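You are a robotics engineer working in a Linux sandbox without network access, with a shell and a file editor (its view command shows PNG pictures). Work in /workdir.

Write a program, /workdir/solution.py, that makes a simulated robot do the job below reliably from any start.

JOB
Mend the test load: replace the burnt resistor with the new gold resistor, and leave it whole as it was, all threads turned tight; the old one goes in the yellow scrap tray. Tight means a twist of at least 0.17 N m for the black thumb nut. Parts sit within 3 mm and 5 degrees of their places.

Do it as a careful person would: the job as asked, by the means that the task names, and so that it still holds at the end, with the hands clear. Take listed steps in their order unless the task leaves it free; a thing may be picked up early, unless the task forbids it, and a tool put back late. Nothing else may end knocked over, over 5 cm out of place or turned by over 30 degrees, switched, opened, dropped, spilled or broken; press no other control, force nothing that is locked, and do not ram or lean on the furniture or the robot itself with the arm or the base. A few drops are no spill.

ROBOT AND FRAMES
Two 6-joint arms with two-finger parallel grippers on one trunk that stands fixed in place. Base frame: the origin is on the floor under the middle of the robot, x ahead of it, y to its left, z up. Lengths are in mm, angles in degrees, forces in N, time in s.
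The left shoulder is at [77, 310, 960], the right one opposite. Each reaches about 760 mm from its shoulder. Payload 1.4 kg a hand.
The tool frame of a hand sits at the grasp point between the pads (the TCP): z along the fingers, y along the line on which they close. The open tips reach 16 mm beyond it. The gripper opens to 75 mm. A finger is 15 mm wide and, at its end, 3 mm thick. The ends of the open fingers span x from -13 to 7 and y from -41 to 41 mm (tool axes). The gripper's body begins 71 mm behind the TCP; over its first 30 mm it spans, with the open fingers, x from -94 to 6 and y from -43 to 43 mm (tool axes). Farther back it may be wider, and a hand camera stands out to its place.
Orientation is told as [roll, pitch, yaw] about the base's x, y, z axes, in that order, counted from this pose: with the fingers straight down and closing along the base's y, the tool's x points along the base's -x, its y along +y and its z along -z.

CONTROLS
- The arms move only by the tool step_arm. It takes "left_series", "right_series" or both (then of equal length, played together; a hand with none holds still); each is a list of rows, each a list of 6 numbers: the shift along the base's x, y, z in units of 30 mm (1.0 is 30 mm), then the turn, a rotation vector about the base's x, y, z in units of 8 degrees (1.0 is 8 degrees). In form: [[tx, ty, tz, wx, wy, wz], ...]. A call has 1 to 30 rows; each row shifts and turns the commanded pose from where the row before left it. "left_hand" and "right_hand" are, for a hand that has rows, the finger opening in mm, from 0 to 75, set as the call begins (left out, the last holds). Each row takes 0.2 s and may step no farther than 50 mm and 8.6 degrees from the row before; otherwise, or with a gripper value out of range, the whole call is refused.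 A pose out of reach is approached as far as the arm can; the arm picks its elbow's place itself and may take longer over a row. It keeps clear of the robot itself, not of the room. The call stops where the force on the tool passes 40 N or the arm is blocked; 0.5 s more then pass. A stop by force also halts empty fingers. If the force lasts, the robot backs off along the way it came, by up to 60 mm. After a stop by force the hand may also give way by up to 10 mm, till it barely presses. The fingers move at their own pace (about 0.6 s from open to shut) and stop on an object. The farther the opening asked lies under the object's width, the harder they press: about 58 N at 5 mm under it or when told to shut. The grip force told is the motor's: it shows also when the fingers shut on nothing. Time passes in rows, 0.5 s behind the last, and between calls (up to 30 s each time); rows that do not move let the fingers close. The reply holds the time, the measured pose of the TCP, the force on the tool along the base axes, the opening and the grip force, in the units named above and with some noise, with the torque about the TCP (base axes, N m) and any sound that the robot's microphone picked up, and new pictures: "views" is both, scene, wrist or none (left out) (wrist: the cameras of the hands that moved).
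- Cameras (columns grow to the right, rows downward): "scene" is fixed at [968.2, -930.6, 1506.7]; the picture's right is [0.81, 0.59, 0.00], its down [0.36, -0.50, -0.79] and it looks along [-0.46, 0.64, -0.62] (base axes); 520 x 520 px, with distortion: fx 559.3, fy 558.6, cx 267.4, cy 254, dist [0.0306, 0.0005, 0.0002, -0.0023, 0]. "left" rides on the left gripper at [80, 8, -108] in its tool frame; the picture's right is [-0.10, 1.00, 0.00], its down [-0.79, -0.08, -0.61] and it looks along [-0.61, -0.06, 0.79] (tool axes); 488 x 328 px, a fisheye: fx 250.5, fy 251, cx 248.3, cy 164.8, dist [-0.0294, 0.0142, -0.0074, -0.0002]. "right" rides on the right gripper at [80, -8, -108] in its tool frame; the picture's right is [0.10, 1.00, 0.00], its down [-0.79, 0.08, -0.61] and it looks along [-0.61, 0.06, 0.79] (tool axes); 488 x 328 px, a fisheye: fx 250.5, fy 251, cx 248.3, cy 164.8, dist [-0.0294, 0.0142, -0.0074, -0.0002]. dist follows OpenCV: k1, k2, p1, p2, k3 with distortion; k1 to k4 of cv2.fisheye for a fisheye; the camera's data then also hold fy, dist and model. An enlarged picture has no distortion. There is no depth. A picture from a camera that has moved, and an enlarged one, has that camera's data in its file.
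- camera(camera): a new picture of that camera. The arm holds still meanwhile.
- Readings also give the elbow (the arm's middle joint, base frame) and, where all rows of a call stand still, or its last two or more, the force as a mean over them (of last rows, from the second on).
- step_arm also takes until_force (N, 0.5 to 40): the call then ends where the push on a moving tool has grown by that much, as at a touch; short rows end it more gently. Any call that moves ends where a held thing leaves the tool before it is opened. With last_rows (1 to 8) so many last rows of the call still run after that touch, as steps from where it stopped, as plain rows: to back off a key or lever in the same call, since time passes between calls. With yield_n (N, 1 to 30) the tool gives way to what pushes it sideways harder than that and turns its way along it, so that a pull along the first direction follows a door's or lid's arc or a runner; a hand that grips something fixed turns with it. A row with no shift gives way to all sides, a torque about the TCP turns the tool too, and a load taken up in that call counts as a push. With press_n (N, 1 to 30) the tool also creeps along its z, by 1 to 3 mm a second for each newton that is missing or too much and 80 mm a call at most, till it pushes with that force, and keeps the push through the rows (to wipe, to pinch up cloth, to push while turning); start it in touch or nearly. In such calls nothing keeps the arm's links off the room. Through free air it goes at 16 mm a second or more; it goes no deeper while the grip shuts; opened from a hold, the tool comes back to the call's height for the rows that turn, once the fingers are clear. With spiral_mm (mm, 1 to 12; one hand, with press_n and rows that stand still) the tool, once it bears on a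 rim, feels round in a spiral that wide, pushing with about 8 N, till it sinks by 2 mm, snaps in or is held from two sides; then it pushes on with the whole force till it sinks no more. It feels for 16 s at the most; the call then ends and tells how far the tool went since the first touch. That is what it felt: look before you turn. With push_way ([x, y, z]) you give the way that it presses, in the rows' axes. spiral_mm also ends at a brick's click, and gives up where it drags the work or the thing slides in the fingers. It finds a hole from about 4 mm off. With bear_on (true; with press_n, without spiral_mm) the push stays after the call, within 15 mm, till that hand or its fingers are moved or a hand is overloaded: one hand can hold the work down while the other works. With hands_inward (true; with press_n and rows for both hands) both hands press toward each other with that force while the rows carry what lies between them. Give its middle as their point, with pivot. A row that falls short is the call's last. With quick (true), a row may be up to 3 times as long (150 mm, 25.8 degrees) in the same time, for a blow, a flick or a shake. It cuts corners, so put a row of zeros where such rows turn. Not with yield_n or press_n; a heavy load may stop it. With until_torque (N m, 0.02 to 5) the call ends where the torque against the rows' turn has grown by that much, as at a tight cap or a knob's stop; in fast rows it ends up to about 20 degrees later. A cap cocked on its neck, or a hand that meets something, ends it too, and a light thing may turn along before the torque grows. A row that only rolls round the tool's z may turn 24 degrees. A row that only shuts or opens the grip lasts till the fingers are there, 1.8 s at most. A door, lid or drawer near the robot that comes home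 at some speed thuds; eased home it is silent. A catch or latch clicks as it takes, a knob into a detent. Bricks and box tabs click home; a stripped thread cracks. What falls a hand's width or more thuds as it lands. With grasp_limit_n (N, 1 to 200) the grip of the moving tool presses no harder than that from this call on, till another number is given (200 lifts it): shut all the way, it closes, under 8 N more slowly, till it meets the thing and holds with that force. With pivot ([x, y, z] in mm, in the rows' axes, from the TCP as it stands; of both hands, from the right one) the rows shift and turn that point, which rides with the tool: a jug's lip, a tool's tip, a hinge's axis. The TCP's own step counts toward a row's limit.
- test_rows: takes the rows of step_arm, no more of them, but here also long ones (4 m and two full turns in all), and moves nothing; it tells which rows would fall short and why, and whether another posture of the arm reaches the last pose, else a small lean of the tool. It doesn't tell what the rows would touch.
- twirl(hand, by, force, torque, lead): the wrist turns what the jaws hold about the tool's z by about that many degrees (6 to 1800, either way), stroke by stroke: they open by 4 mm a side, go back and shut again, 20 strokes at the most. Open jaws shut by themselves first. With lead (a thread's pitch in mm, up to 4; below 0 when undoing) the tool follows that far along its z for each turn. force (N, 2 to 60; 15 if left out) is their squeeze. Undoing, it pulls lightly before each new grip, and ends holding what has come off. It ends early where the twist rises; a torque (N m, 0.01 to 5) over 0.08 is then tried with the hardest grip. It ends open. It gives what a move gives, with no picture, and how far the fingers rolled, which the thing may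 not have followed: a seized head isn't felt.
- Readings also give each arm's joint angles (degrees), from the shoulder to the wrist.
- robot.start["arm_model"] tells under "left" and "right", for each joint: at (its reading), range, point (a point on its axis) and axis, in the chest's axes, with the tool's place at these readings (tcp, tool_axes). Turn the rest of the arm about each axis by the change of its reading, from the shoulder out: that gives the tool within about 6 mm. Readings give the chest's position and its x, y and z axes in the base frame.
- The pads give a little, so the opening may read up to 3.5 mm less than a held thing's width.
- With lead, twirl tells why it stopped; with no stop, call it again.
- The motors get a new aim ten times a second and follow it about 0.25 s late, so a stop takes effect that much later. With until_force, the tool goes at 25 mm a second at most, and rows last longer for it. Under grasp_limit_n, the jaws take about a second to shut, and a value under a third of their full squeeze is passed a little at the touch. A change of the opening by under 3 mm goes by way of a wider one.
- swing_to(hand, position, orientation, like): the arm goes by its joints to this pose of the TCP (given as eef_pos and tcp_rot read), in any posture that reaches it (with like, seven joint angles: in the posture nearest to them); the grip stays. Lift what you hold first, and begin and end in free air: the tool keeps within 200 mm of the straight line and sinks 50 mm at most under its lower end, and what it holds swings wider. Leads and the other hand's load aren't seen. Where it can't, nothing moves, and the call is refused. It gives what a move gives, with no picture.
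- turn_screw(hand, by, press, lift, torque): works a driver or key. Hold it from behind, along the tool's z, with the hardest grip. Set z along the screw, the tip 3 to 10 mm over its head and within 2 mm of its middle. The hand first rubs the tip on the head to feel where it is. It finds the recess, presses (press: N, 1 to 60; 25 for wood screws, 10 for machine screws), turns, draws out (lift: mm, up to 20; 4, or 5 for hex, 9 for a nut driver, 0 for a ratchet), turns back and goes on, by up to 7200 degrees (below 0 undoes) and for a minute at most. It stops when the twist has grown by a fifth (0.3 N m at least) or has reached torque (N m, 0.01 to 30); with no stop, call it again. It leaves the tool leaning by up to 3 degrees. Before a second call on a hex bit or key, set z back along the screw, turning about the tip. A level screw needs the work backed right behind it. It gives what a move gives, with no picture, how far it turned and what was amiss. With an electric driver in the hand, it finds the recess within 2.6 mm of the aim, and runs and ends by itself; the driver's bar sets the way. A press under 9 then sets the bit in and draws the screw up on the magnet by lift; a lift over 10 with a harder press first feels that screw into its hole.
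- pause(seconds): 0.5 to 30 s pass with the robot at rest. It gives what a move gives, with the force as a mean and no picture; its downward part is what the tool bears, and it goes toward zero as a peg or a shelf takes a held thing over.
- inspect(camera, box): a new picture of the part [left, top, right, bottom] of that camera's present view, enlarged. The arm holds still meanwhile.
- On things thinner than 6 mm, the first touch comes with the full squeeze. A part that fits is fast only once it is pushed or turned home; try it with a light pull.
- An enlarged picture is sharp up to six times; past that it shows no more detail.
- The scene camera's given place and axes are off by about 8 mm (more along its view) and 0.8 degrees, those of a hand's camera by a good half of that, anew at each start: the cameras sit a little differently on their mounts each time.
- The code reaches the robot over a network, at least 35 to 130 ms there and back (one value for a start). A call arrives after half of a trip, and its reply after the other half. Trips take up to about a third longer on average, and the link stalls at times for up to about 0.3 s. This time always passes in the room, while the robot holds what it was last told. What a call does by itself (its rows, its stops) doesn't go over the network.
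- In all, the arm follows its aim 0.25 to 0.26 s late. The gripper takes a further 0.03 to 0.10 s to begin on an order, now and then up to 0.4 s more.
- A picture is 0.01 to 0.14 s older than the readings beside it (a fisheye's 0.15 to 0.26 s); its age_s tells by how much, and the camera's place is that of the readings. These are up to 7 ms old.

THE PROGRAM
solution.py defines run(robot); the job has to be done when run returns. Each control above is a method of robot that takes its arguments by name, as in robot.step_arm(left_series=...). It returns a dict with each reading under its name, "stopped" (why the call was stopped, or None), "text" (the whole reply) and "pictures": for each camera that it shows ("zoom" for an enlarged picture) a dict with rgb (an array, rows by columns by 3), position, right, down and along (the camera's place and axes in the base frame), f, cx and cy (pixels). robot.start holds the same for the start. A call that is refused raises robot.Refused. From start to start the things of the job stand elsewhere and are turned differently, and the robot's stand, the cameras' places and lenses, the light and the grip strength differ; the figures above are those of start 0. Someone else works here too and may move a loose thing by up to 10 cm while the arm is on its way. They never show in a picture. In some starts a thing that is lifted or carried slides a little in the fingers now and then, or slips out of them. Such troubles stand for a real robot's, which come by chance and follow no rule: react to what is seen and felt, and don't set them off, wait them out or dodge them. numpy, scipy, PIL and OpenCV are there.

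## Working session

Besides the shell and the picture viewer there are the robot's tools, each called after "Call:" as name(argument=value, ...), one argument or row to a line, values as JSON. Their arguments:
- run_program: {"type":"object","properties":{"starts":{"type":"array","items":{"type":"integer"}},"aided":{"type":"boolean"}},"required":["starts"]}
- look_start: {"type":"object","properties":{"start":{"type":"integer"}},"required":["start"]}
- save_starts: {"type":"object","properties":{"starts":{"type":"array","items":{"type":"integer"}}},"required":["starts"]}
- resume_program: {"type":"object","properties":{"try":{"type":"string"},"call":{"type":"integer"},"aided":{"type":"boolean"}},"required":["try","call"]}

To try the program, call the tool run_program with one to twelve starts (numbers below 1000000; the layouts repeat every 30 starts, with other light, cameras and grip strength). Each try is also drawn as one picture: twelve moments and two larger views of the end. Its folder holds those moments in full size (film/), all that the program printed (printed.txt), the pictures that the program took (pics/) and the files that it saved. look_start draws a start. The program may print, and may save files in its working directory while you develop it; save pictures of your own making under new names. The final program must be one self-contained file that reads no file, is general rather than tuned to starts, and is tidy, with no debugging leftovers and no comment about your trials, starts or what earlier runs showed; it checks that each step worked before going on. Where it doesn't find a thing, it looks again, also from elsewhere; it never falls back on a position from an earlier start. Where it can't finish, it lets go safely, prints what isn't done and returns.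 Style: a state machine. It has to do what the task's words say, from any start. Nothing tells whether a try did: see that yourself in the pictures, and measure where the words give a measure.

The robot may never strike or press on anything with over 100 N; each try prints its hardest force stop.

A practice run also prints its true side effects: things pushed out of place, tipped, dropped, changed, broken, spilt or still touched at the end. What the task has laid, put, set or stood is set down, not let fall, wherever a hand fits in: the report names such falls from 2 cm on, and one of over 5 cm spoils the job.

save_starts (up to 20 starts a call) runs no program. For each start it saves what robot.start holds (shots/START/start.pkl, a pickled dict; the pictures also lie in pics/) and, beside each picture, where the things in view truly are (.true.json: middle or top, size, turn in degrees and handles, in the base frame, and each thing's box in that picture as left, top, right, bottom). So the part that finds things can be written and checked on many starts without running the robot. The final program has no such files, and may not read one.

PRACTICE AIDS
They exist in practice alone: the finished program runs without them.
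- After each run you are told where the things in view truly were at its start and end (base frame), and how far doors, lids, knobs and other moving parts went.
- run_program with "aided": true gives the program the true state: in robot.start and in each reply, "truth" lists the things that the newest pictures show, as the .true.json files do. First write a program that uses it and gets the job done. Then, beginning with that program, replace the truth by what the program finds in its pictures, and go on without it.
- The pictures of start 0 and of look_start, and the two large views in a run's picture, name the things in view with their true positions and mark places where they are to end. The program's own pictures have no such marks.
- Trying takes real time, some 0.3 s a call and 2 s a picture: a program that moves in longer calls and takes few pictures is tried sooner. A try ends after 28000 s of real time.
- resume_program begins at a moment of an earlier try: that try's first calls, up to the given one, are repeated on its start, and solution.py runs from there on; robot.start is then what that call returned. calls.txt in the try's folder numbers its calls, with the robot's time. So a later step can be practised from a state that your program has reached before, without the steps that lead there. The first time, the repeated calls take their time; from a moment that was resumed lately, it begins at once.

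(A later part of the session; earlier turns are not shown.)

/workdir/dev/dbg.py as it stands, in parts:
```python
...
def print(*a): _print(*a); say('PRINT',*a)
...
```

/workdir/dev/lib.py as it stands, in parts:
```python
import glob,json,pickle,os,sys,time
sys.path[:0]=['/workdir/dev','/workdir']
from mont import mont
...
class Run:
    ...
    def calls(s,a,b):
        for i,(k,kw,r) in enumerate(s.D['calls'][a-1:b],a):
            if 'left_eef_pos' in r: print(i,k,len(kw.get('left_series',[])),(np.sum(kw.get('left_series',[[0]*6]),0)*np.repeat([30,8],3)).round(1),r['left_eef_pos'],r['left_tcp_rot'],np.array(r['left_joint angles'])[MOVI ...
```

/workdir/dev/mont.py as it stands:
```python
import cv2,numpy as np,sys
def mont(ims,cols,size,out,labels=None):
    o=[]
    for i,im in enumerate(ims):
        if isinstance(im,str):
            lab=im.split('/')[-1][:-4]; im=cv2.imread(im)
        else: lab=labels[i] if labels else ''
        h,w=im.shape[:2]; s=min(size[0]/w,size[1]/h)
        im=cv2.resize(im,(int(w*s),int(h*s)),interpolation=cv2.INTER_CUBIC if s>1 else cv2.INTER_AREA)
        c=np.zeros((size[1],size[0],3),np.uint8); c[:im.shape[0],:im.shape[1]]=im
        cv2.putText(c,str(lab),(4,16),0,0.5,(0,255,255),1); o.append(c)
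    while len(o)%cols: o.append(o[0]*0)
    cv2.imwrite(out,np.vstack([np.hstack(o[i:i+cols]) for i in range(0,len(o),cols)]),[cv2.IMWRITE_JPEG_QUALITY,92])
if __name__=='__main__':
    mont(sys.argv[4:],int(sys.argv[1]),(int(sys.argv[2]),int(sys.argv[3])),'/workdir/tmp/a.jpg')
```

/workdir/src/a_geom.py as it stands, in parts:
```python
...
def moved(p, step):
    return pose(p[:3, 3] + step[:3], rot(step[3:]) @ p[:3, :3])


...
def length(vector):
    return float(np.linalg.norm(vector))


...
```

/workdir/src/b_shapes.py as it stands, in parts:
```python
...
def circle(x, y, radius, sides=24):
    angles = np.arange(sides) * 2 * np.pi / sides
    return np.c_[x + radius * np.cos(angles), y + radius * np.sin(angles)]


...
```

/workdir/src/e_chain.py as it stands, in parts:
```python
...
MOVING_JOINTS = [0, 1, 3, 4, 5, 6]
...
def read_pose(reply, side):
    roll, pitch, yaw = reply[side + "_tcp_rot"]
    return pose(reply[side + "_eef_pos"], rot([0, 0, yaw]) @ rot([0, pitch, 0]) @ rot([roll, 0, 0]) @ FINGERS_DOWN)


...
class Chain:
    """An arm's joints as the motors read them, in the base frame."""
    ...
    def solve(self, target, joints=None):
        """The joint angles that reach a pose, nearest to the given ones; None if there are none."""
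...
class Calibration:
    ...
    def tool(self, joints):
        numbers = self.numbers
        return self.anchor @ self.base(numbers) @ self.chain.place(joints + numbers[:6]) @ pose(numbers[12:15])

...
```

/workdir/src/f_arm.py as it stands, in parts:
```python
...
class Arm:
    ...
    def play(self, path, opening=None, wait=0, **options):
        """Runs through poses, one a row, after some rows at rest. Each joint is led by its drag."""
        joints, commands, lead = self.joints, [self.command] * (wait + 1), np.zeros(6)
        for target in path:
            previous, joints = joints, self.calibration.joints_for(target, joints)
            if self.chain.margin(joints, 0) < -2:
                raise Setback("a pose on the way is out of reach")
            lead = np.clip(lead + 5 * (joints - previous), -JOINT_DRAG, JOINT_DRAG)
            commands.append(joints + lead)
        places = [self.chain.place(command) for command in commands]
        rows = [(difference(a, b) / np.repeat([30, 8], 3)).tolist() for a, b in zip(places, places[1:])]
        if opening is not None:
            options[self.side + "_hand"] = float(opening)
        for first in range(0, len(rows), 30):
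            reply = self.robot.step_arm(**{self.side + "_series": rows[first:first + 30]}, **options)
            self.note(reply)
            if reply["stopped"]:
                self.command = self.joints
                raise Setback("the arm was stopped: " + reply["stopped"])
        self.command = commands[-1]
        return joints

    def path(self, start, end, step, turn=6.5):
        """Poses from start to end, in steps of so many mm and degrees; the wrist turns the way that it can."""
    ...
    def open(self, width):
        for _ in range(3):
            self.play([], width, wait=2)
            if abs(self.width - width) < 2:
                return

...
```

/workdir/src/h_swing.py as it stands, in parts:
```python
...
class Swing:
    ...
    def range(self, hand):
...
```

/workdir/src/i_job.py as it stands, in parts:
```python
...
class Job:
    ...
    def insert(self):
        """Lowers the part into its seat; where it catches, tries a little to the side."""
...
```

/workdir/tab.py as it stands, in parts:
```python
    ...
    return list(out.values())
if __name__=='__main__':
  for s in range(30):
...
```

View /workdir/runs/012_start2/film.png

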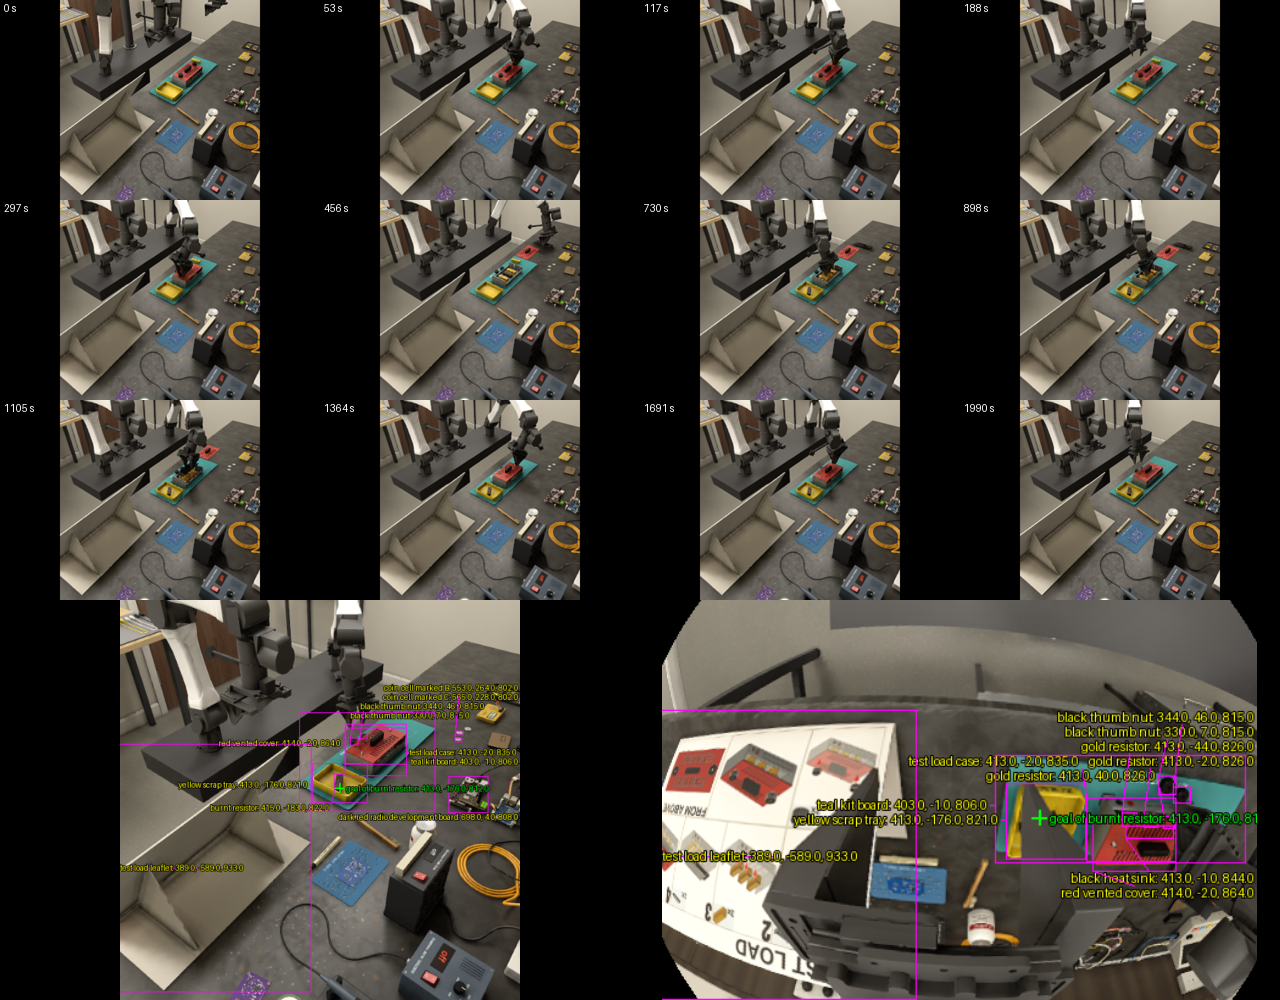

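```bash
cd /workdir
awk -F'[][ ]' '$2>=273 && $2<=350' runs/012_start14/log.txt | cut -c1-210
```

```text
[273 458.0]   fit TRAY_OUTLINE [   1.52 -178.34    6.47] [ 1.38 -0.07  0.2 ] d [-0.07 -0.72 -0.9 ] sup 0.78 97
[273 458.0] STATE finish | put the burnt resistor in the scrap tray tries 0.5
[273 458.0] TRUTH [('black hea', [364.0, 531.0, 808.0], -1.0, 0), ('red vente', [354.0, 252.0, 820.0], 179.0, 0), ('gold resi', [360.0, 142.0, 826.0], -90.0, 0), ('gold resi', [259.0, 123.0, 817.0], -93.0, 15),
[273 458.0] STATE begin | fit the new resistor tries 0
[273 458.0] STATE put_in | fit the new resistor tries 0.25
[274 460.8]    travel.go at [-141.5   56.6   96.4] [-38.   8.  -0.] err [-1.2  1.   1.   0.1  0.3  0.3] F [-1.5 -0.6 -0.7] M [ 0.01 -0.05  0.03] w 32.3 0.0
[275 460.8]   fit BLOCK [-97.1   22.55   6.7 ] [ -5.2 -13.8  -3.7] d [-0.13  0.78  1.25] sup 0.82 94
[275 460.8]   fit RESISTOR [-96.95  23.17   6.43] [ -0.91 -14.05  -3.12] d [ 0.15  0.61 -0.27] sup 0.83 127
[275 460.8] STATE approach | fit the new resistor tries 0.25
[276 463.6]    travel.go at [-99.3  22.5  69.9] [-3. 22. -0.] err [ 1.1 -1.  -0.7  0.2 -0.3 -0.1] F [0.2 0.1 0.4] M [0.01 0.06 0.02] w 32.3 0.0
[277 463.6]   fit BLOCK [-93.53  22.48   3.75] [ -0.64 -15.92  -2.97] d [ 3.42 -0.68 -2.68] sup 0.5 102
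[277 463.6]   fit RESISTOR [-97.14  23.3    6.34] [  1.13 -15.41  -2.72] d [-3.61  0.81  2.59] sup 0.97 164
[278 465.4]    approach.go at [-100.    23.    38.4] [-3. 23.  2.] err [ 1.1 -0.1  0.5  0.2 -0.  -0.1] F [-0.1 -0.1  2.1] M [ 0.01  0.04 -0.01] w 32.3 0.1
[279 465.4]   fit BLOCK [-99.56  23.93   8.23] [  1.11 -13.05  -3.06] d [-2.42  0.63  1.89] sup 0.49 69
[279 465.4]   fit RESISTOR [-100.04   23.04    8.37] [ -0.19 -11.54  -3.29] d [-0.49 -0.89  0.14] sup 0.65 135
[279 465.4] STATE grasp | fit the new resistor tries 0.25
[280 466.7]    grasp.go at [-102.2   23.    39. ] [-3. 20. -0.] err [ 0.8 -0.2  1.  -0.2  0.  -0. ] F [-2.1  1.9 -0.5] M [-0.03 -0.02  0.  ] w 32.3 0.0
[281 467.7]    grasp.feel at [-104.    23.5   33. ] [-3. 20.  0.] err [-1.1  0.3 -0.6 -0.1 -0.3  0.2] F [0.6 1.  1.7] M [ 0.03  0.03 -0.05] w 32.3 0.0
[282 468.7]    grasp.feel at [-103.9   24.    27.6] [-3. 19.  0.] err [-0.9  0.8 -0.5 -0.   0.2  0. ] F [-0.6 -0.7  1.3] M [ 0.07  0.   -0.03] w 32.3 0.0
[283 469.6]    grasp.feel at [-103.8   24.    21.7] [-3. 20.  0.] err [-0.9  0.8 -0.9  0.  -0.1 -0. ] F [0.6 1.1 2.1] M [ 0.02  0.01 -0.04] w 32.3 0.0
[284 472.0]    shut at [-103.6   23.9   21.6] [-3. 20.  0.] err  F [-0.8  0.   0.6] M [0.   0.03 0.01] w 17.1 34.4
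[284 472.0] STATE lift | fit the new resistor tries 0.25
[285 473.1]    lift.feel at [-103.9   24.    26.4] [-3. 20.  0.] err [-0.3  0.2  0.8  0.   0.1 -0.1] F [ 0.1 -0.1 -1.8] M [-0.01 -0.02 -0.01] w 17.1 34.3
[286 474.0]    lift.feel at [-104.4   24.7   30.3] [-3. 20.  0.] err [-0.8  0.8  0.7  0.1 -0.2  0.2] F [ 1.7  0.3 -2.4] M [-0.04  0.01 -0.04] w 17.1 34.4
[287 475.4]    lift.go at [-104.5   25.2   42.8] [-3. 20.  0.] err [-0.1  0.5  0.5 -0.1 -0.1  0.1] F [ 0.1  0.4 -1.7] M [-0.02 -0.01 -0.01] w 17.1 34.2
[287 475.4] STATE carry | fit the new resistor tries 0.25
[288 475.4]   fit RESISTOR [-99.26  24.61  28.96] [  0.55 -13.67  -3.51] d [ 1.6   0.26 -0.61] sup 0.65 93
[289 478.1]    travel.go at [-3.   0.1 54.4] [ 1.  6. -1.] err [-1.3 -0.2 -1.6 -0.1  0.2 -0. ] F [ 0.3 -0.2  0.2] M [0.05 0.02 0.01] w 17.1 34.4
[289 478.1] STATE insert | fit the new resistor tries 0.25
[290 478.1]   fit case12 [1.4  0.67 0.3 ] [-0.2  -0.01  0.18] d [1.4  0.67 0.3 ] sup 0.97 470
[291 478.1]   fit RESISTOR [-2.89 -0.45 39.03] [0.67 0.14 0.4 ] d [-0.09  0.59 -0.25] sup 0.74 87
[292 479.8]    align.go at [-1.4  0.5 45.9] [ 0.  6. -1.] err [ 0.2  0.4  0.1  0.2 -0.2  0.2] F [-0.1 -0.2  0.5] M [ 0.01 -0.02 -0.01] w 17.1 34.0
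[293 479.8]   fit case12 [-0.28  0.31 -0.03] [0.06 0.07 0.04] d [-0.28  0.31 -0.03] sup 0.97 470
[294 479.8]   fit RESISTOR [ 0.49  0.14 31.02] [ 0.12 -0.15  0.07] d [-0.02 -0.1  -0.15] sup 0.71 90
[295 481.5]    align.go at [-1.4  0.6 40. ] [ 0.  7. -1.] err [ 0.2  0.5  0.1  0.1 -0.3  0.1] F [0.  0.4 1.2] M [ 0.04 -0.01  0.05] w 17.1 34.3
[296 481.5]   fit case12 [-0.19  0.11 -0.07] [-0.03  0.05 -0.02] d [-0.19  0.11 -0.07] sup 0.97 467
[297 481.5]   fit RESISTOR [ 0.6   0.43 25.14] [ 0.12 -0.22  0.1 ] d [ 0.12 -0.02 -0.25] sup 0.74 87
[298 483.0]    align.go at [-1.  -0.6 41. ] [-0.  6. -1.] err [ 0.7 -0.7  1.  -0.1  0.2 -0.2] F [-3.2  1.2 -0.5] M [-0.01 -0.04  0.08] w 17.1 34.7
[299 483.0]   fit case12 [-0.06 -0.42  0.27] [ 0.04 -0.03 -0.04] d [-0.06 -0.42  0.27] sup 0.96 465
[300 483.0]   fit RESISTOR [ 0.81 -0.59 25.91] [-0.15  0.23 -0.17] d [ 0.11 -0.32 -0.01] sup 0.71 89
[301 484.4]    align.go at [-2.4 -0.2 39.1] [-0.  6. -1.] err [-0.8 -0.3 -0.8  0.1 -0.2 -0. ] F [ 5.4 -2.5 -0.9] M [-0.03  0.06  0.  ] w 17.1 33.9
[302 484.4]   fit case12 [-0.56 -0.41  0.44] [ 0.12 -0.2  -0.22] d [-0.56 -0.41  0.44] sup 0.96 470
[303 484.4]   fit RESISTOR [ 1.44  0.62 22.28] [ 0.29 -1.86  1.33] d [ 1.5   0.44 -1.69] sup 0.8 87
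[304 485.9]    align.go at [-1.6 -0.1 42.9] [-1.  4. -2.] err [ 1.  -0.1  1.2 -0.4  0.2  0.1] F [ 1.2 -1.1  0.5] M [ 0.03 -0.02  0.06] w 17.1 34.3
[305 485.9]   fit case12 [ 0.87  0.71 -0.17] [-0.15  0.18  0.25] d [ 0.87  0.71 -0.17] sup 0.96 463
[306 485.9]   fit RESISTOR [-0.12 -1.6  27.05] [-0.65  0.28 -1.13] d [-0.05 -0.55  0.53] sup 0.85 92
[307 487.3]    align.go at [-3.1  0.4 39.8] [-1.  4. -1.] err [-0.7  0.  -1.6  0.5 -0.1 -0.3] F [-2.7  0.7 -1.6] M [ 0.02 -0.02 -0.04] w 17.1 34.5
[308 487.3]   fit case12 [-0.89 -0.95 -0.5 ] [ 0.04  0.07 -0.13] d [-0.89 -0.95 -0.5 ] sup 0.96 470
[309 487.3]   fit RESISTOR [ 0.42  1.45 23.95] [ 0.88 -0.35  0.67] d [ 0.22  0.27 -0.21] sup 0.82 89
[310 488.8]    align.go at [-0.8 -0.5 44.1] [-1.  4. -2.] err [ 1.8 -0.6  2.4 -0.2 -0.2 -0. ] F [-2.6  1.3 -1.6] M [-0.02 -0.03  0.08] w 17.1 34.2
[310 488.8] PRINT Could not fit the new resistor: the new resistor does not come into line
[310 488.8] STATE recover | fit the new resistor tries 1.25
[311 489.6]    recover.relax at [-1.6 -0.7 43.1] [-1.  4. -2.] err [-0.8 -0.2 -1.   0.1  0.1 -0.1] F [ 1.9 -1.5 -0.9] M [0. 0. 0.] w 17.1 34.1
[312 490.6]    recover.feel at [-2.  -0.2 46. ] [-1.  4. -2.] err [-0.4  0.5 -0.4 -0.1 -0.2  0.1] F [ 2.4 -2.2 -0.8] M [0.   0.   0.04] w 17.1 34.8
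[313 491.6]    recover.feel at [-3.6 -0.1 47.5] [-1.  4. -2.] err [-2.   0.6 -2.2  0.1  0.3 -0.2] F [-0.4  0.3 -2.4] M [ 0.01 -0.04  0.03] w 17.1 34.3
[314 492.5]    recover.feel at [-2.2  1.2 53.3] [-1.  4. -2.] err [-0.6  1.8  0.3  0.2 -0.   0.3] F [-3.6  1.7 -1.6] M [-0.03 -0.05 -0.04] w 17.1 34.3
[315 493.5]    recover.feel at [-3.2 -1.4 56.5] [-1.  4. -2.] err [-1.6 -0.7  0.2 -0.2  0.4 -0.2] F [ 0.3 -0.8 -1.3] M [ 0.   -0.05  0.01] w 17.1 34.2
[315 493.5] STATE carry | fit the new resistor tries 1.25
[316 493.5]   fit RESISTOR [-0.66 -1.54 40.09] [-0.32  0.37 -0.69] d [0.08 0.04 0.11] sup 0.82 89
[317 494.8]    travel.go at [-3.1  2.  56.1] [-1.  4. -1.] err [-0.5  1.8 -1.5  0.2  0.3  0.2] F [ 1.7 -3.1 -0.4] M [0.   0.01 0.02] w 17.1 34.3
[317 494.8] STATE insert | fit the new resistor tries 1.25
[318 494.8]   fit case12 [0.96 1.46 0.69] [-0.03 -0.08  0.22] d [0.96 1.46 0.69] sup 0.96 468
[319 494.8]   fit RESISTOR [-1.72  0.48 39.23] [ 0.21  0.52 -0.08] d [-0.11  0.05  0.21] sup 0.82 90
[320 496.5]    align.go at [-3.1  0.4 46.7] [-0.  4. -1.] err [-0.6  0.1 -0.8  0.2 -0.   0.2] F [-2.9  1.8  0.1] M [-0.02  0.02 -0.01] w 17.1 33.8
[321 496.5]   fit case12 [-0.5 -0.6 -1.1] [ 0.09  0.05 -0.09] d [-0.5 -0.6 -1.1] sup 0.96 464
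[322 496.5]   fit RESISTOR [-0.    0.76 31.05] [ 0.17 -0.09  0.47] d [ 0.09 -0.13 -0.41] sup 0.85 92
[323 498.2]    align.go at [-4.  -1.6 40.7] [-1.  4. -2.] err [-1.5 -1.7 -0.9 -0.2 -0.1 -0.3] F [-2.5  3.  -0.5] M [0.01 0.   0.06] w 17.1 34.0
[324 498.2]   fit case12 [-0.98 -1.61  0.55] [-0.13  0.01 -0.32] d [-0.98 -1.61  0.55] sup 0.96 462
[325 498.2]   fit RESISTOR [-1.59 -0.64 24.79] [-0.76  1.61 -0.82] d [-1.11 -0.32  1.08] sup 0.74 86
[326 499.7]    align.go at [-2.4  0.1 40.5] [-0.  6. -1.] err [-0.5  0.   0.1  0.  -0.2 -0.1] F [ 2.9 -1.6 -0.7] M [ 0.01  0.04 -0.04] w 17.1 34.5
[327 499.7]   fit case12 [0.47 0.22 0.47] [ 0.07 -0.14  0.08] d [0.47 0.22 0.47] sup 0.97 468
[328 499.7]   fit RESISTOR [-1.13 -0.27 25.04] [ 0.08  0.43 -0.35] d [-0.28 -0.08  0.2 ] sup 0.71 86
[329 501.2]    align.go at [-0.7  1.9 40.1] [ 0.  6. -1.] err [1.  1.8 0.  0.2 0.2 0.3] F [-0.5  0.  -1. ] M [-0.01  0.05 -0.01] w 17.0 34.1
[330 501.2]   fit case12 [ 1.    1.84 -0.2 ] [0.02 0.01 0.33] d [ 1.    1.84 -0.2 ] sup 0.96 466
[331 501.2]   fit RESISTOR [-0.2  -0.07 25.37] [0.2  0.38 0.04] d [-0.11 -0.12 -0.03] sup 0.71 85
[332 502.7]    insert.feel at [-2.  -0.5 38.1] [-0.  6. -1.] err [-0.2 -0.5  0.  -0.4  0.   0. ] F [ 0.  -0.1  0.7] M [0.01 0.01 0.01] w 17.0 33.9
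[333 503.7]    insert.feel at [-1.5 -1.4 35.9] [-0.  6. -1.] err [ 0.2 -1.4  0.1  0.1 -0.4 -0.3] F [0.  0.6 0.7] M [-0.01  0.01 -0.01] w 17.0 34.1
[334 504.7]    insert.feel at [-2.2 -0.2 33.3] [-0.  6. -1.] err [-0.4 -0.2 -0.2 -0.3  0.  -0. ] F [ 2.9 -1.8 -0.3] M [ 0.02 -0.02  0.  ] w 17.0 34.8
[335 505.7]    insert.feel at [-1.9 -1.3 32.7] [-0.  6. -1.] err [-0.1 -1.3  1.6 -0.2 -0.1 -0.1] F [-3.4  2.6  0.2] M [-0.05  0.    0.  ] w 17.0 34.4
[336 506.7] SOUND snap
[336 506.7]    insert.feel at [-1.3  0.7 30.5] [-0.  6. -1.] err [ 0.5  0.7  1.6 -0.2 -0.1  0.1] F [-2.7  0.5  3.3] M [ 0.17 -0.12 -0.01] w 17.1 34.6
[337 507.7]    insert.feel at [-2.6 -0.8 30.3] [-0.  6. -1.] err [-0.8 -0.9  3.7 -0.2  0.  -0.1] F [-1.8  1.4  8.1] M [ 0.18  0.12 -0.01] w 17.1 34.7
[338 508.7]    insert.feel at [-1.8  0.7 29.8] [-0.  6. -1.] err [-0.   0.7  5.5 -0.2  0.   0.1] F [ 0.7 -0.7 12.5] M [ 0.31  0.11 -0.01] w 17.1 34.2
[338 508.7] STATE press_home | fit the new resistor tries 1.25
[339 509.7]    press_home.feel at [-2.4 -0.2 30.2] [-0.  6. -1.] err [-0.6 -1.   2.2  0.   0.  -0.1] F [ 3.3 -1.6  8.9] M [0.29 0.26 0.  ] w 17.1 34.7
[340 510.7]    press_home.feel at [-2.   0.6 30.2] [-0.  6. -1.] err [-0.2 -0.1  4.   0.   0.   0. ] F [ 3.6 -3.2 12.5] M [ 0.3   0.17 -0.02] w 17.1 34.4
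[341 511.7]    press_home.feel at [-2.2  0.3 29.9] [-0.  6. -1.] err [-0.4 -0.4  5.5  0.   0.  -0.1] F [ 1.6 -0.9 14.7] M [0.23 0.18 0.03] w 17.1 34.2
[342 512.7]    press_home.feel at [-2.2  0.4 29.7] [-0.  6. -1.] err [-0.4 -0.3  7.2  0.   0.   0. ] F [ 1.7 -1.4 16.3] M [0.2  0.13 0.04] w 17.1 35.0
[343 513.5]    press_home.relax at [-2.5 -0.9 31.3] [-0.  6. -1.] err [-0.3 -1.3  1.6 -0.1 -0.1 -0.2] F [-2.4  0.6 -2.7] M [ 0.13  0.05 -0.05] w 17.1 34.5
[344 514.5] SOUND pop
[344 514.5]    press_home.feel at [-2.1 -1.3 34.3] [-0.  6. -1.] err [ 0.3 -0.3  1.7 -0.2 -0.1 -0. ] F [-0.3  0.3 -2.1] M [-0.02 -0.06  0.02] w 17.1 34.4
[345 515.5]    press_home.feel at [-1.6 -2.2 35.3] [-0.  6. -1.] err [ 0.8 -1.3  1.3  0.2 -0.2 -0.2] F [-3.   2.  -0.8] M [-0.05 -0.01 -0.02] w 17.1 34.1
[346 516.4]    press_home.feel at [-1.5 -1.8 35.5] [-0.  6. -2.] err [ 0.9 -0.9  0.3 -0.3 -0.1 -0. ] F [ 3.  -1.5 -0.6] M [0.04 0.02 0.02] w 17.1 34.7
[347 517.4]    press_home.feel at [-1.6 -2.3 38.4] [-0.  6. -1.] err [ 0.8 -1.4  1.8 -0.1  0.  -0.1] F [ 0.5  0.  -2.8] M [0. 0. 0.] w 17.1 34.9
[348 518.4]    press_home.feel at [-1.3 -0.6 38.1] [-0.  6. -1.] err [ 1.1  0.2  0.2 -0.  -0.2  0.2] F [ 2.3 -1.  -0.6] M [0.   0.01 0.02] w 17.1 34.2
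[349 519.4]    press_home.feel at [-3.5 -3.  41. ] [-1.  6. -2.] err [-1.  -2.   1.8 -0.4  0.2 -0.5] F [-0.1  0.  -1.8] M [ 0.03 -0.03  0.01] w 17.1 34.3
[350 520.4]    press_home.feel at [-3.2 -3.6 39.7] [-1.  6. -2.] err [ 0.3 -0.6  0.5 -0.1 -0.1 -0.1] F [-0.4  1.2  1. ] M [0.01 0.   0.07] w 17.1 34.5
```

```bash
cd /workdir && cat > dev/an20.py <<'E'
import sys; sys.path.insert(0,'/workdir/dev')
from lib import *
def joints_data(d):
    R=Run(d); st=pickle.load(open(f'/workdir/shots/{R.start%30}/start.pkl','rb')); ch=Chain(st,'left')
    cmd=ch.tool.copy(); qc=ch.zero.copy(); q=ch.zero.copy(); out=[]
    for i,(k,kw,r) in enumerate(R.D['calls'],1):
        if k!='step_arm' or 'left_series' not in kw: continue
        qc0=qc; q0=q; traj=[]
        for row in np.array(kw['left_series'])*np.repeat([30,8],3):
            cmd=moved(cmd,row); n=ch.solve(cmd,qc); qc=qc if n is None else n; traj.append(qc)
        T=read_pose(r,'left'); told=np.array(r['left_joint angles'])[MOVING_JOINTS]; q=ch.solve(T,told); q=told if q is None else q
        if r['stopped']: cmd=T; qc=q
        out.append(dict(n=i,qc0=qc0,q0=q0,qc=qc,q=q,traj=np.array(traj),F=np.array(r['left_wrist_force']),M=np.array(r['left_moment']),w=r['left_width'],g=r['left_grip_force'],T=T,cmd=cmd.copy(),kw=kw))
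    return ch,out
if __name__=='__main__':
    ch,D=joints_data(sys.argv[1])
    for x in D:
        if int(sys.argv[2])<=x['n']<=int(sys.argv[3]): print(x['n'],'dqc',x['qc']-x['qc0'],'dq',x['q']-x['q0'],'qc-q',x['qc']-x['q'],'pre',x['qc']-x['q0'])
E
python dev/an20.py 012_start14 286 335
```

```text
286 dqc [ 0.15 -0.61 -0.49  1.1   0.37  0.41] dq [ 0.18 -0.84 -0.21  1.01  0.41  0.44] qc-q [-0.1  -0.1  -0.17  0.16 -0.01  0.08] pre [ 0.08 -0.94 -0.38  1.16  0.4   0.51]
287 dqc [-0.14 -2.08 -1.37  3.44 -0.11 -0.29] dq [-0.1  -1.98 -1.41  3.24 -0.01 -0.04] qc-q [-0.13 -0.21 -0.13  0.37 -0.11 -0.17] pre [-0.24 -2.18 -1.54  3.6  -0.12 -0.21]
289 dqc [-13.79  27.24 -36.17  18.16 -11.09  -8.84] dq [-13.8   26.96 -36.35  18.69 -10.97  -8.74] qc-q [-0.12  0.06  0.06 -0.17 -0.22 -0.27] pre [-13.93  27.03 -36.3   18.53 -11.19  -9.01]
292 dqc [-0.62  0.76  1.07 -2.22 -0.65 -1.01] dq [-0.5   0.71  0.98 -2.12 -0.33 -0.72] qc-q [-0.25  0.11  0.15 -0.26 -0.54 -0.55] pre [-0.74  0.82  1.12 -2.39 -0.87 -1.28]
295 dqc [ 0.02  0.55  0.67 -1.14 -0.17 -0.08] dq [ 0.01  0.37  0.89 -1.35  0.05  0.01] qc-q [-0.24  0.29 -0.07 -0.05 -0.76 -0.64] pre [-0.23  0.66  0.82 -1.4  -0.71 -0.63]
298 dqc [-0.09  0.09 -0.6   0.91 -0.26 -0.16] dq [-0.12  0.34 -0.68  0.59 -0.57 -0.39] qc-q [-0.21  0.04  0.01  0.28 -0.46 -0.41] pre [-0.33  0.38 -0.67  0.86 -1.03 -0.8 ]
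301 dqc [ 0.46 -0.4   0.69 -0.93  0.9   0.89] dq [ 0.33 -0.19  0.64 -0.52  0.47  0.42] qc-q [-0.08 -0.17  0.07 -0.13 -0.03  0.06] pre [ 0.24 -0.36  0.71 -0.66  0.44  0.48]
304 dqc [-0.72  1.4  -2.58  3.29 -2.09 -2.37] dq [-0.73  1.13 -2.5   2.81 -1.95 -1.9 ] qc-q [-0.08  0.1  -0.01  0.34 -0.18 -0.41] pre [-0.81  1.23 -2.51  3.15 -2.13 -2.31]
307 dqc [ 0.33  0.16  0.55 -0.81  1.32  1.8 ] dq [ 0.36  0.27  0.3  -0.24  1.22  1.07] qc-q [-0.11 -0.02  0.23 -0.23 -0.07  0.33] pre [ 0.25  0.25  0.54 -0.47  1.14  1.39]
310 dqc [-0.48 -0.4  -0.58  0.67 -1.6  -1.57] dq [-0.35 -0.17 -0.62  0.36 -1.16 -0.96] qc-q [-0.24 -0.25  0.27  0.08 -0.52 -0.28] pre [-0.59 -0.41 -0.34  0.44 -1.67 -1.24]
311 dqc [ 0.13  0.15  0.1  -0.16  0.31  0.32] dq [ 0.11  0.09  0.11 -0.07  0.04  0.02] qc-q [-0.22 -0.19  0.26 -0.02 -0.24  0.01] pre [-0.11 -0.09  0.37 -0.08 -0.2   0.03]
312 dqc [ 0.06 -0.36 -0.52  1.    0.04 -0.03] dq [-0.04 -0.57  0.15  0.2   0.02  0.04] qc-q [-0.11  0.02 -0.4   0.78 -0.22 -0.06] pre [-0.15 -0.55 -0.26  0.99 -0.21 -0.01]
313 dqc [ 0.17 -0.   -0.4   0.67 -0.08 -0.27] dq [ 0.1   0.08 -0.45  0.9  -0.09 -0.17] qc-q [-0.04 -0.06 -0.35  0.55 -0.22 -0.16] pre [ 0.06  0.02 -0.8   1.45 -0.31 -0.33]
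314 dqc [-0.31 -0.54 -0.4   0.67  0.43  0.64] dq [-0.21 -0.58 -0.56  0.94  0.26  0.27] qc-q [-0.15 -0.01 -0.2   0.28 -0.05  0.21] pre [-0.36 -0.6  -0.75  1.22  0.22  0.48]
315 dqc [ 0.33 -0.05 -0.42  0.68 -0.7  -0.71] dq [ 0.18  0.03 -0.78  0.89 -0.58 -0.3 ] qc-q [ 0.01 -0.1   0.17  0.07 -0.17 -0.19] pre [ 0.19 -0.06 -0.61  0.96 -0.74 -0.5 ]
317 dqc [-0.39 -0.5   0.64 -0.05  0.77  1.09] dq [-0.29 -0.16  0.32  0.1   0.49  0.52] qc-q [-0.09 -0.44  0.49 -0.09  0.12  0.38] pre [-0.38 -0.6   0.81  0.01  0.61  0.89]
320 dqc [-0.1   0.86  1.23 -2.61 -0.02 -0.01] dq [ 0.07  0.48  1.36 -2.25  0.29  0.35] qc-q [-0.26 -0.06  0.36 -0.45 -0.19  0.02] pre [-0.19  0.41  1.72 -2.7   0.1   0.37]
323 dqc [ 0.42  0.72  0.5  -1.14 -0.83 -1.02] dq [ 0.34  0.61  0.84 -1.58 -0.45 -0.47] qc-q [-0.18  0.05  0.02 -0.01 -0.57 -0.53] pre [ 0.16  0.66  0.87 -1.59 -1.02 -0.99]
326 dqc [ 0.59 -1.11  0.99 -1.16  2.2   1.85] dq [ 0.62 -0.94  1.15 -1.22  1.68  1.13] qc-q [-0.2  -0.12 -0.13  0.04 -0.06  0.19] pre [ 0.41 -1.06  1.02 -1.17  1.63  1.32]
329 dqc [-0.38 -0.24  0.3  -0.44  0.15  0.19] dq [-0.38  0.06 -0.12  0.04  0.16  0.21] qc-q [-0.2  -0.42  0.29 -0.44 -0.07  0.17] pre [-0.59 -0.36  0.17 -0.4   0.09  0.38]
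332 dqc [ 0.11  0.62  0.16 -0.34 -0.33 -0.31] dq [-0.06  0.06  0.49 -0.75 -0.34  0.02] qc-q [-0.03  0.14 -0.04 -0.03 -0.07 -0.17] pre [-0.09  0.2   0.45 -0.78 -0.4  -0.14]
333 dqc [ 0.15  0.21  0.14 -0.46  0.35 -0.09] dq [ 0.39  0.29  0.06 -0.43  0.63 -0.02] qc-q [-0.27  0.06  0.04 -0.06 -0.35 -0.24] pre [ 0.12  0.34  0.1  -0.49  0.28 -0.26]
334 dqc [-0.33  0.21  0.37 -0.46 -0.7   0.13] dq [-0.36  0.13  0.5  -0.5  -0.56 -0.05] qc-q [-0.25  0.13 -0.08 -0.03 -0.49 -0.06] pre [-0.61  0.26  0.41 -0.52 -1.05 -0.11]
335 dqc [ 0.34  0.22 -0.18 -0.47  0.7   0.25] dq [ 0.18  0.19 -0.17 -0.05  0.15  0.08] qc-q [-0.08  0.16 -0.09 -0.44  0.06  0.11] pre [ 0.1   0.35 -0.26 -0.49  0.21  0.19]
```

```bash
cd /workdir && cat > dev/plot.py <<'E'
import numpy as np, cv2
def scatter(x,y,xl,yl,title='',size=(420,330),c=None,line=False):
    im=np.full((size[1],size[0],3),255,np.uint8)
    f=lambda a,b:(int((a-xl[0])/(xl[1]-xl[0])*(size[0]-1)),int((yl[1]-b)/(yl[1]-yl[0])*(size[1]-1)))
    def ticks(l):
        s=10**np.floor(np.log10((l[1]-l[0])/2)); s=s/2 if (l[1]-l[0])/s<4 else s*2 if (l[1]-l[0])/s>12 else s
        return np.arange(np.ceil(l[0]/s)*s,l[1]+1e-9,s)
    for t in ticks(xl): cv2.line(im,f(t,yl[0]),f(t,yl[1]),(120,)*3 if abs(t)<1e-9 else (225,)*3); cv2.putText(im,'%g'%round(t,3),(f(t,0)[0]+1,size[1]-3),0,.35,(0,0,0))
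    for t in ticks(yl): cv2.line(im,f(xl[0],t),f(xl[1],t),(120,)*3 if abs(t)<1e-9 else (225,)*3); cv2.putText(im,'%g'%round(t,3),(1,f(0,t)[1]-1),0,.35,(0,0,0))
    C=[(200,0,0),(0,0,220),(0,150,0),(200,0,200),(0,140,255),(120,120,0)]
    for i,(a,b) in enumerate(zip(x,y)):
        col=C[0 if c is None else int(c[i])%6]; cv2.circle(im,f(a,b),1,col,-1)
        if line and i and (c is None or c[i]==c[i-1]): cv2.line(im,f(x[i-1],y[i-1]),f(a,b),col)
    cv2.putText(im,title,(40,14),0,.5,(0,0,0)); return im
def save(ims,cols,f='tmp/p.png'):
    while len(ims)%cols: ims.append(ims[0]*0+255)
    cv2.imwrite(f,np.vstack([np.hstack(ims[i:i+cols]) for i in range(0,len(ims),cols)]))
E
cat > dev/an21.py <<'E'
from an20 import *
from plot import *
X=[];Y=[];C=[]
for c,d in enumerate(['012_start14','012_start10','012_start6']):
    ch,D=joints_data(d)
    D=[x for x in D if length(x['F'])<5.5 and len(x['traj'])<=4]
    X+=[x['qc']-x['q0'] for x in D]; Y+=[x['qc']-x['q'] for x in D]; C+=[c]*len(D)
X=np.array(X);Y=np.array(Y)
save([scatter(X[:,j],Y[:,j],(-3,3),(-1.2,1.2),f'joint {j}',c=C) for j in range(6)],3)
R=Run('012_start14'); ch,D=joints_data('012_start14'); Q={x['n']:x['q'] for x in D}
dd=np.array([v['joints']-Q[n-1] for n,v in R.views.items() if n-1 in Q]); print(dd.std(0),np.abs(dd).max(0))
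dd=np.array([v['joints']-Q[n-2] for n,v in R.views.items() if n-2 in Q and n-1 not in Q]); print(dd.std(0),np.abs(dd).max(0))
E
python dev/an21.py
```

```text
[0.03 0.05 0.07 0.07 0.08 0.05] [0.09 0.19 0.27 0.22 0.25 0.19]
[0.03 0.04 0.07 0.06 0.06 0.04] [0.07 0.14 0.23 0.2  0.18 0.12]
```

View /workdir/tmp/p.png

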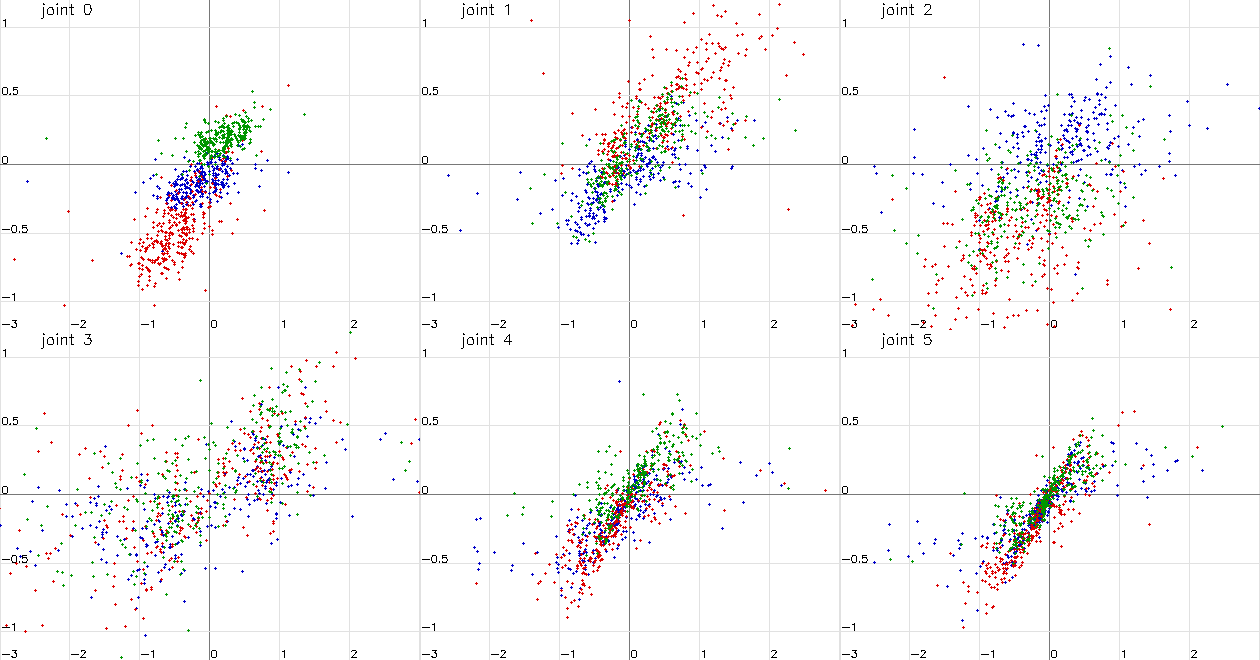

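```bash
cd /workdir && ls -l --time-style=full-iso runs/012_*/log.txt | cut -c30-; grep -E "STATE (insert|let_go|start_thread|recover|press_home)|PRINT|SOUND|STOP" runs/012_start2/log.txt | cut -c1-100 | awk -F'[][ ]' '$2>=300'| awk '{printf "%s %s %s %s; ", $1,$3,$4,$8} END {print ""}'; grep -n "STATE" runs/012_start2/log.txt | grep "heat sink" | tail -3
```

```text
78 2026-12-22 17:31:02.096865478 +0000 runs/012_start10/log.txt
35 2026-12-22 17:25:32.662517776 +0000 runs/012_start14/log.txt
22 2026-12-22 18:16:50.291268039 +0000 runs/012_start2/log.txt
10 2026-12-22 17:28:24.322525017 +0000 runs/012_start6/log.txt
[325 STATE let_go new; [345 STATE insert new; [361 SOUND snap ; [363 STATE press_home new; [370 SOUND pop ; [380 SOUND snap ; [390 SOUND pop ; [397 SOUND snap ; [406 SOUND pop ; [411 PRINT Could new; [411 STATE recover new; [418 STATE insert new; [433 SOUND snap ; [436 STATE press_home new; [442 SOUND pop ; [453 SOUND snap ; [462 SOUND pop ; [470 SOUND snap ; [478 SOUND pop ; [483 PRINT Could new; [483 STATE recover new; [490 STATE insert new; [505 SOUND snap ; [507 STATE press_home new; [514 SOUND pop ; [524 SOUND snap ; [532 SOUND pop ; [544 SOUND snap ; [550 SOUND pop ; [555 PRINT Could new; [555 STATE recover new; [562 STATE insert new; [580 SOUND snap ; [582 SOUND pop ; [582 STATE press_home new; [583 SOUND snap ; [589 SOUND pop ; [600 SOUND snap ; [606 SOUND pop ; [623 STOP stopped (left; [623 PRINT Could new; [623 STATE recover new; [630 STATE insert new; [651 PRINT Could new; [651 STATE recover new; [658 STATE insert new; [678 SOUND snap ; [678 STATE press_home new; [682 SOUND pop ; [696 SOUND snap ; [701 SOUND pop ; [714 SOUND snap ; [717 SOUND pop ; [718 SOUND snap ; [719 SOUND pop ; [725 PRINT Could new; [725 STATE recover new; [732 STATE insert new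; [758 STATE press_home new; [762 SOUND snap ; [766 SOUND pop ; [777 SOUND snap ; [784 SOUND pop ; [797 SOUND snap ; [802 SOUND pop ; [803 SOUND snap ; [813 STATE let_go new; [814 SOUND pop ; [836 STATE insert heat; [857 PRINT Could heat; [857 STATE recover heat; [869 STATE insert heat; [890 PRINT Could heat; [890 STATE recover heat; [902 STATE insert heat; [923 PRINT Could heat; [923 STATE recover heat; [935 STATE insert heat; [968 STATE let_go heat; [992 STATE insert cover; [1013 PRINT Could cover:; [1013 STATE recover cover; [1021 STATE insert cover; [1042 PRINT Could cover:; [1042 STATE recover cover; [1050 STATE insert cover; [1079 STATE let_go cover; [1100 STATE start_thread left; [1130 PRINT Could left; [1130 STATE recover left; [1137 STATE start_thread left; [1252 PRINT Could left; [1252 STATE recover left; [1259 STATE start_thread left; [1343 PRINT Could left; [1343 STATE recover left; [1350 STATE start_thread left; [1504 PRINT Could left; [1504 STATE recover left; [1511 STATE start_thread left; [1719 PRINT Could left; [1719 STATE recover left; [1726 STATE start_thread left; [1756 PRINT Could left; [1756 STATE recover left; [1763 STATE start_thread left; [1815 PRINT Could left; [1831 PRINT Not left; 
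1176:[971 1125.3] STATE begin | fit the heat sink tries 3.25
1177:[971 1125.3] STATE put_in | fit the heat sink tries 3.5
1181:[974 1128.2] STATE finish | fit the heat sink tries 3.5
```

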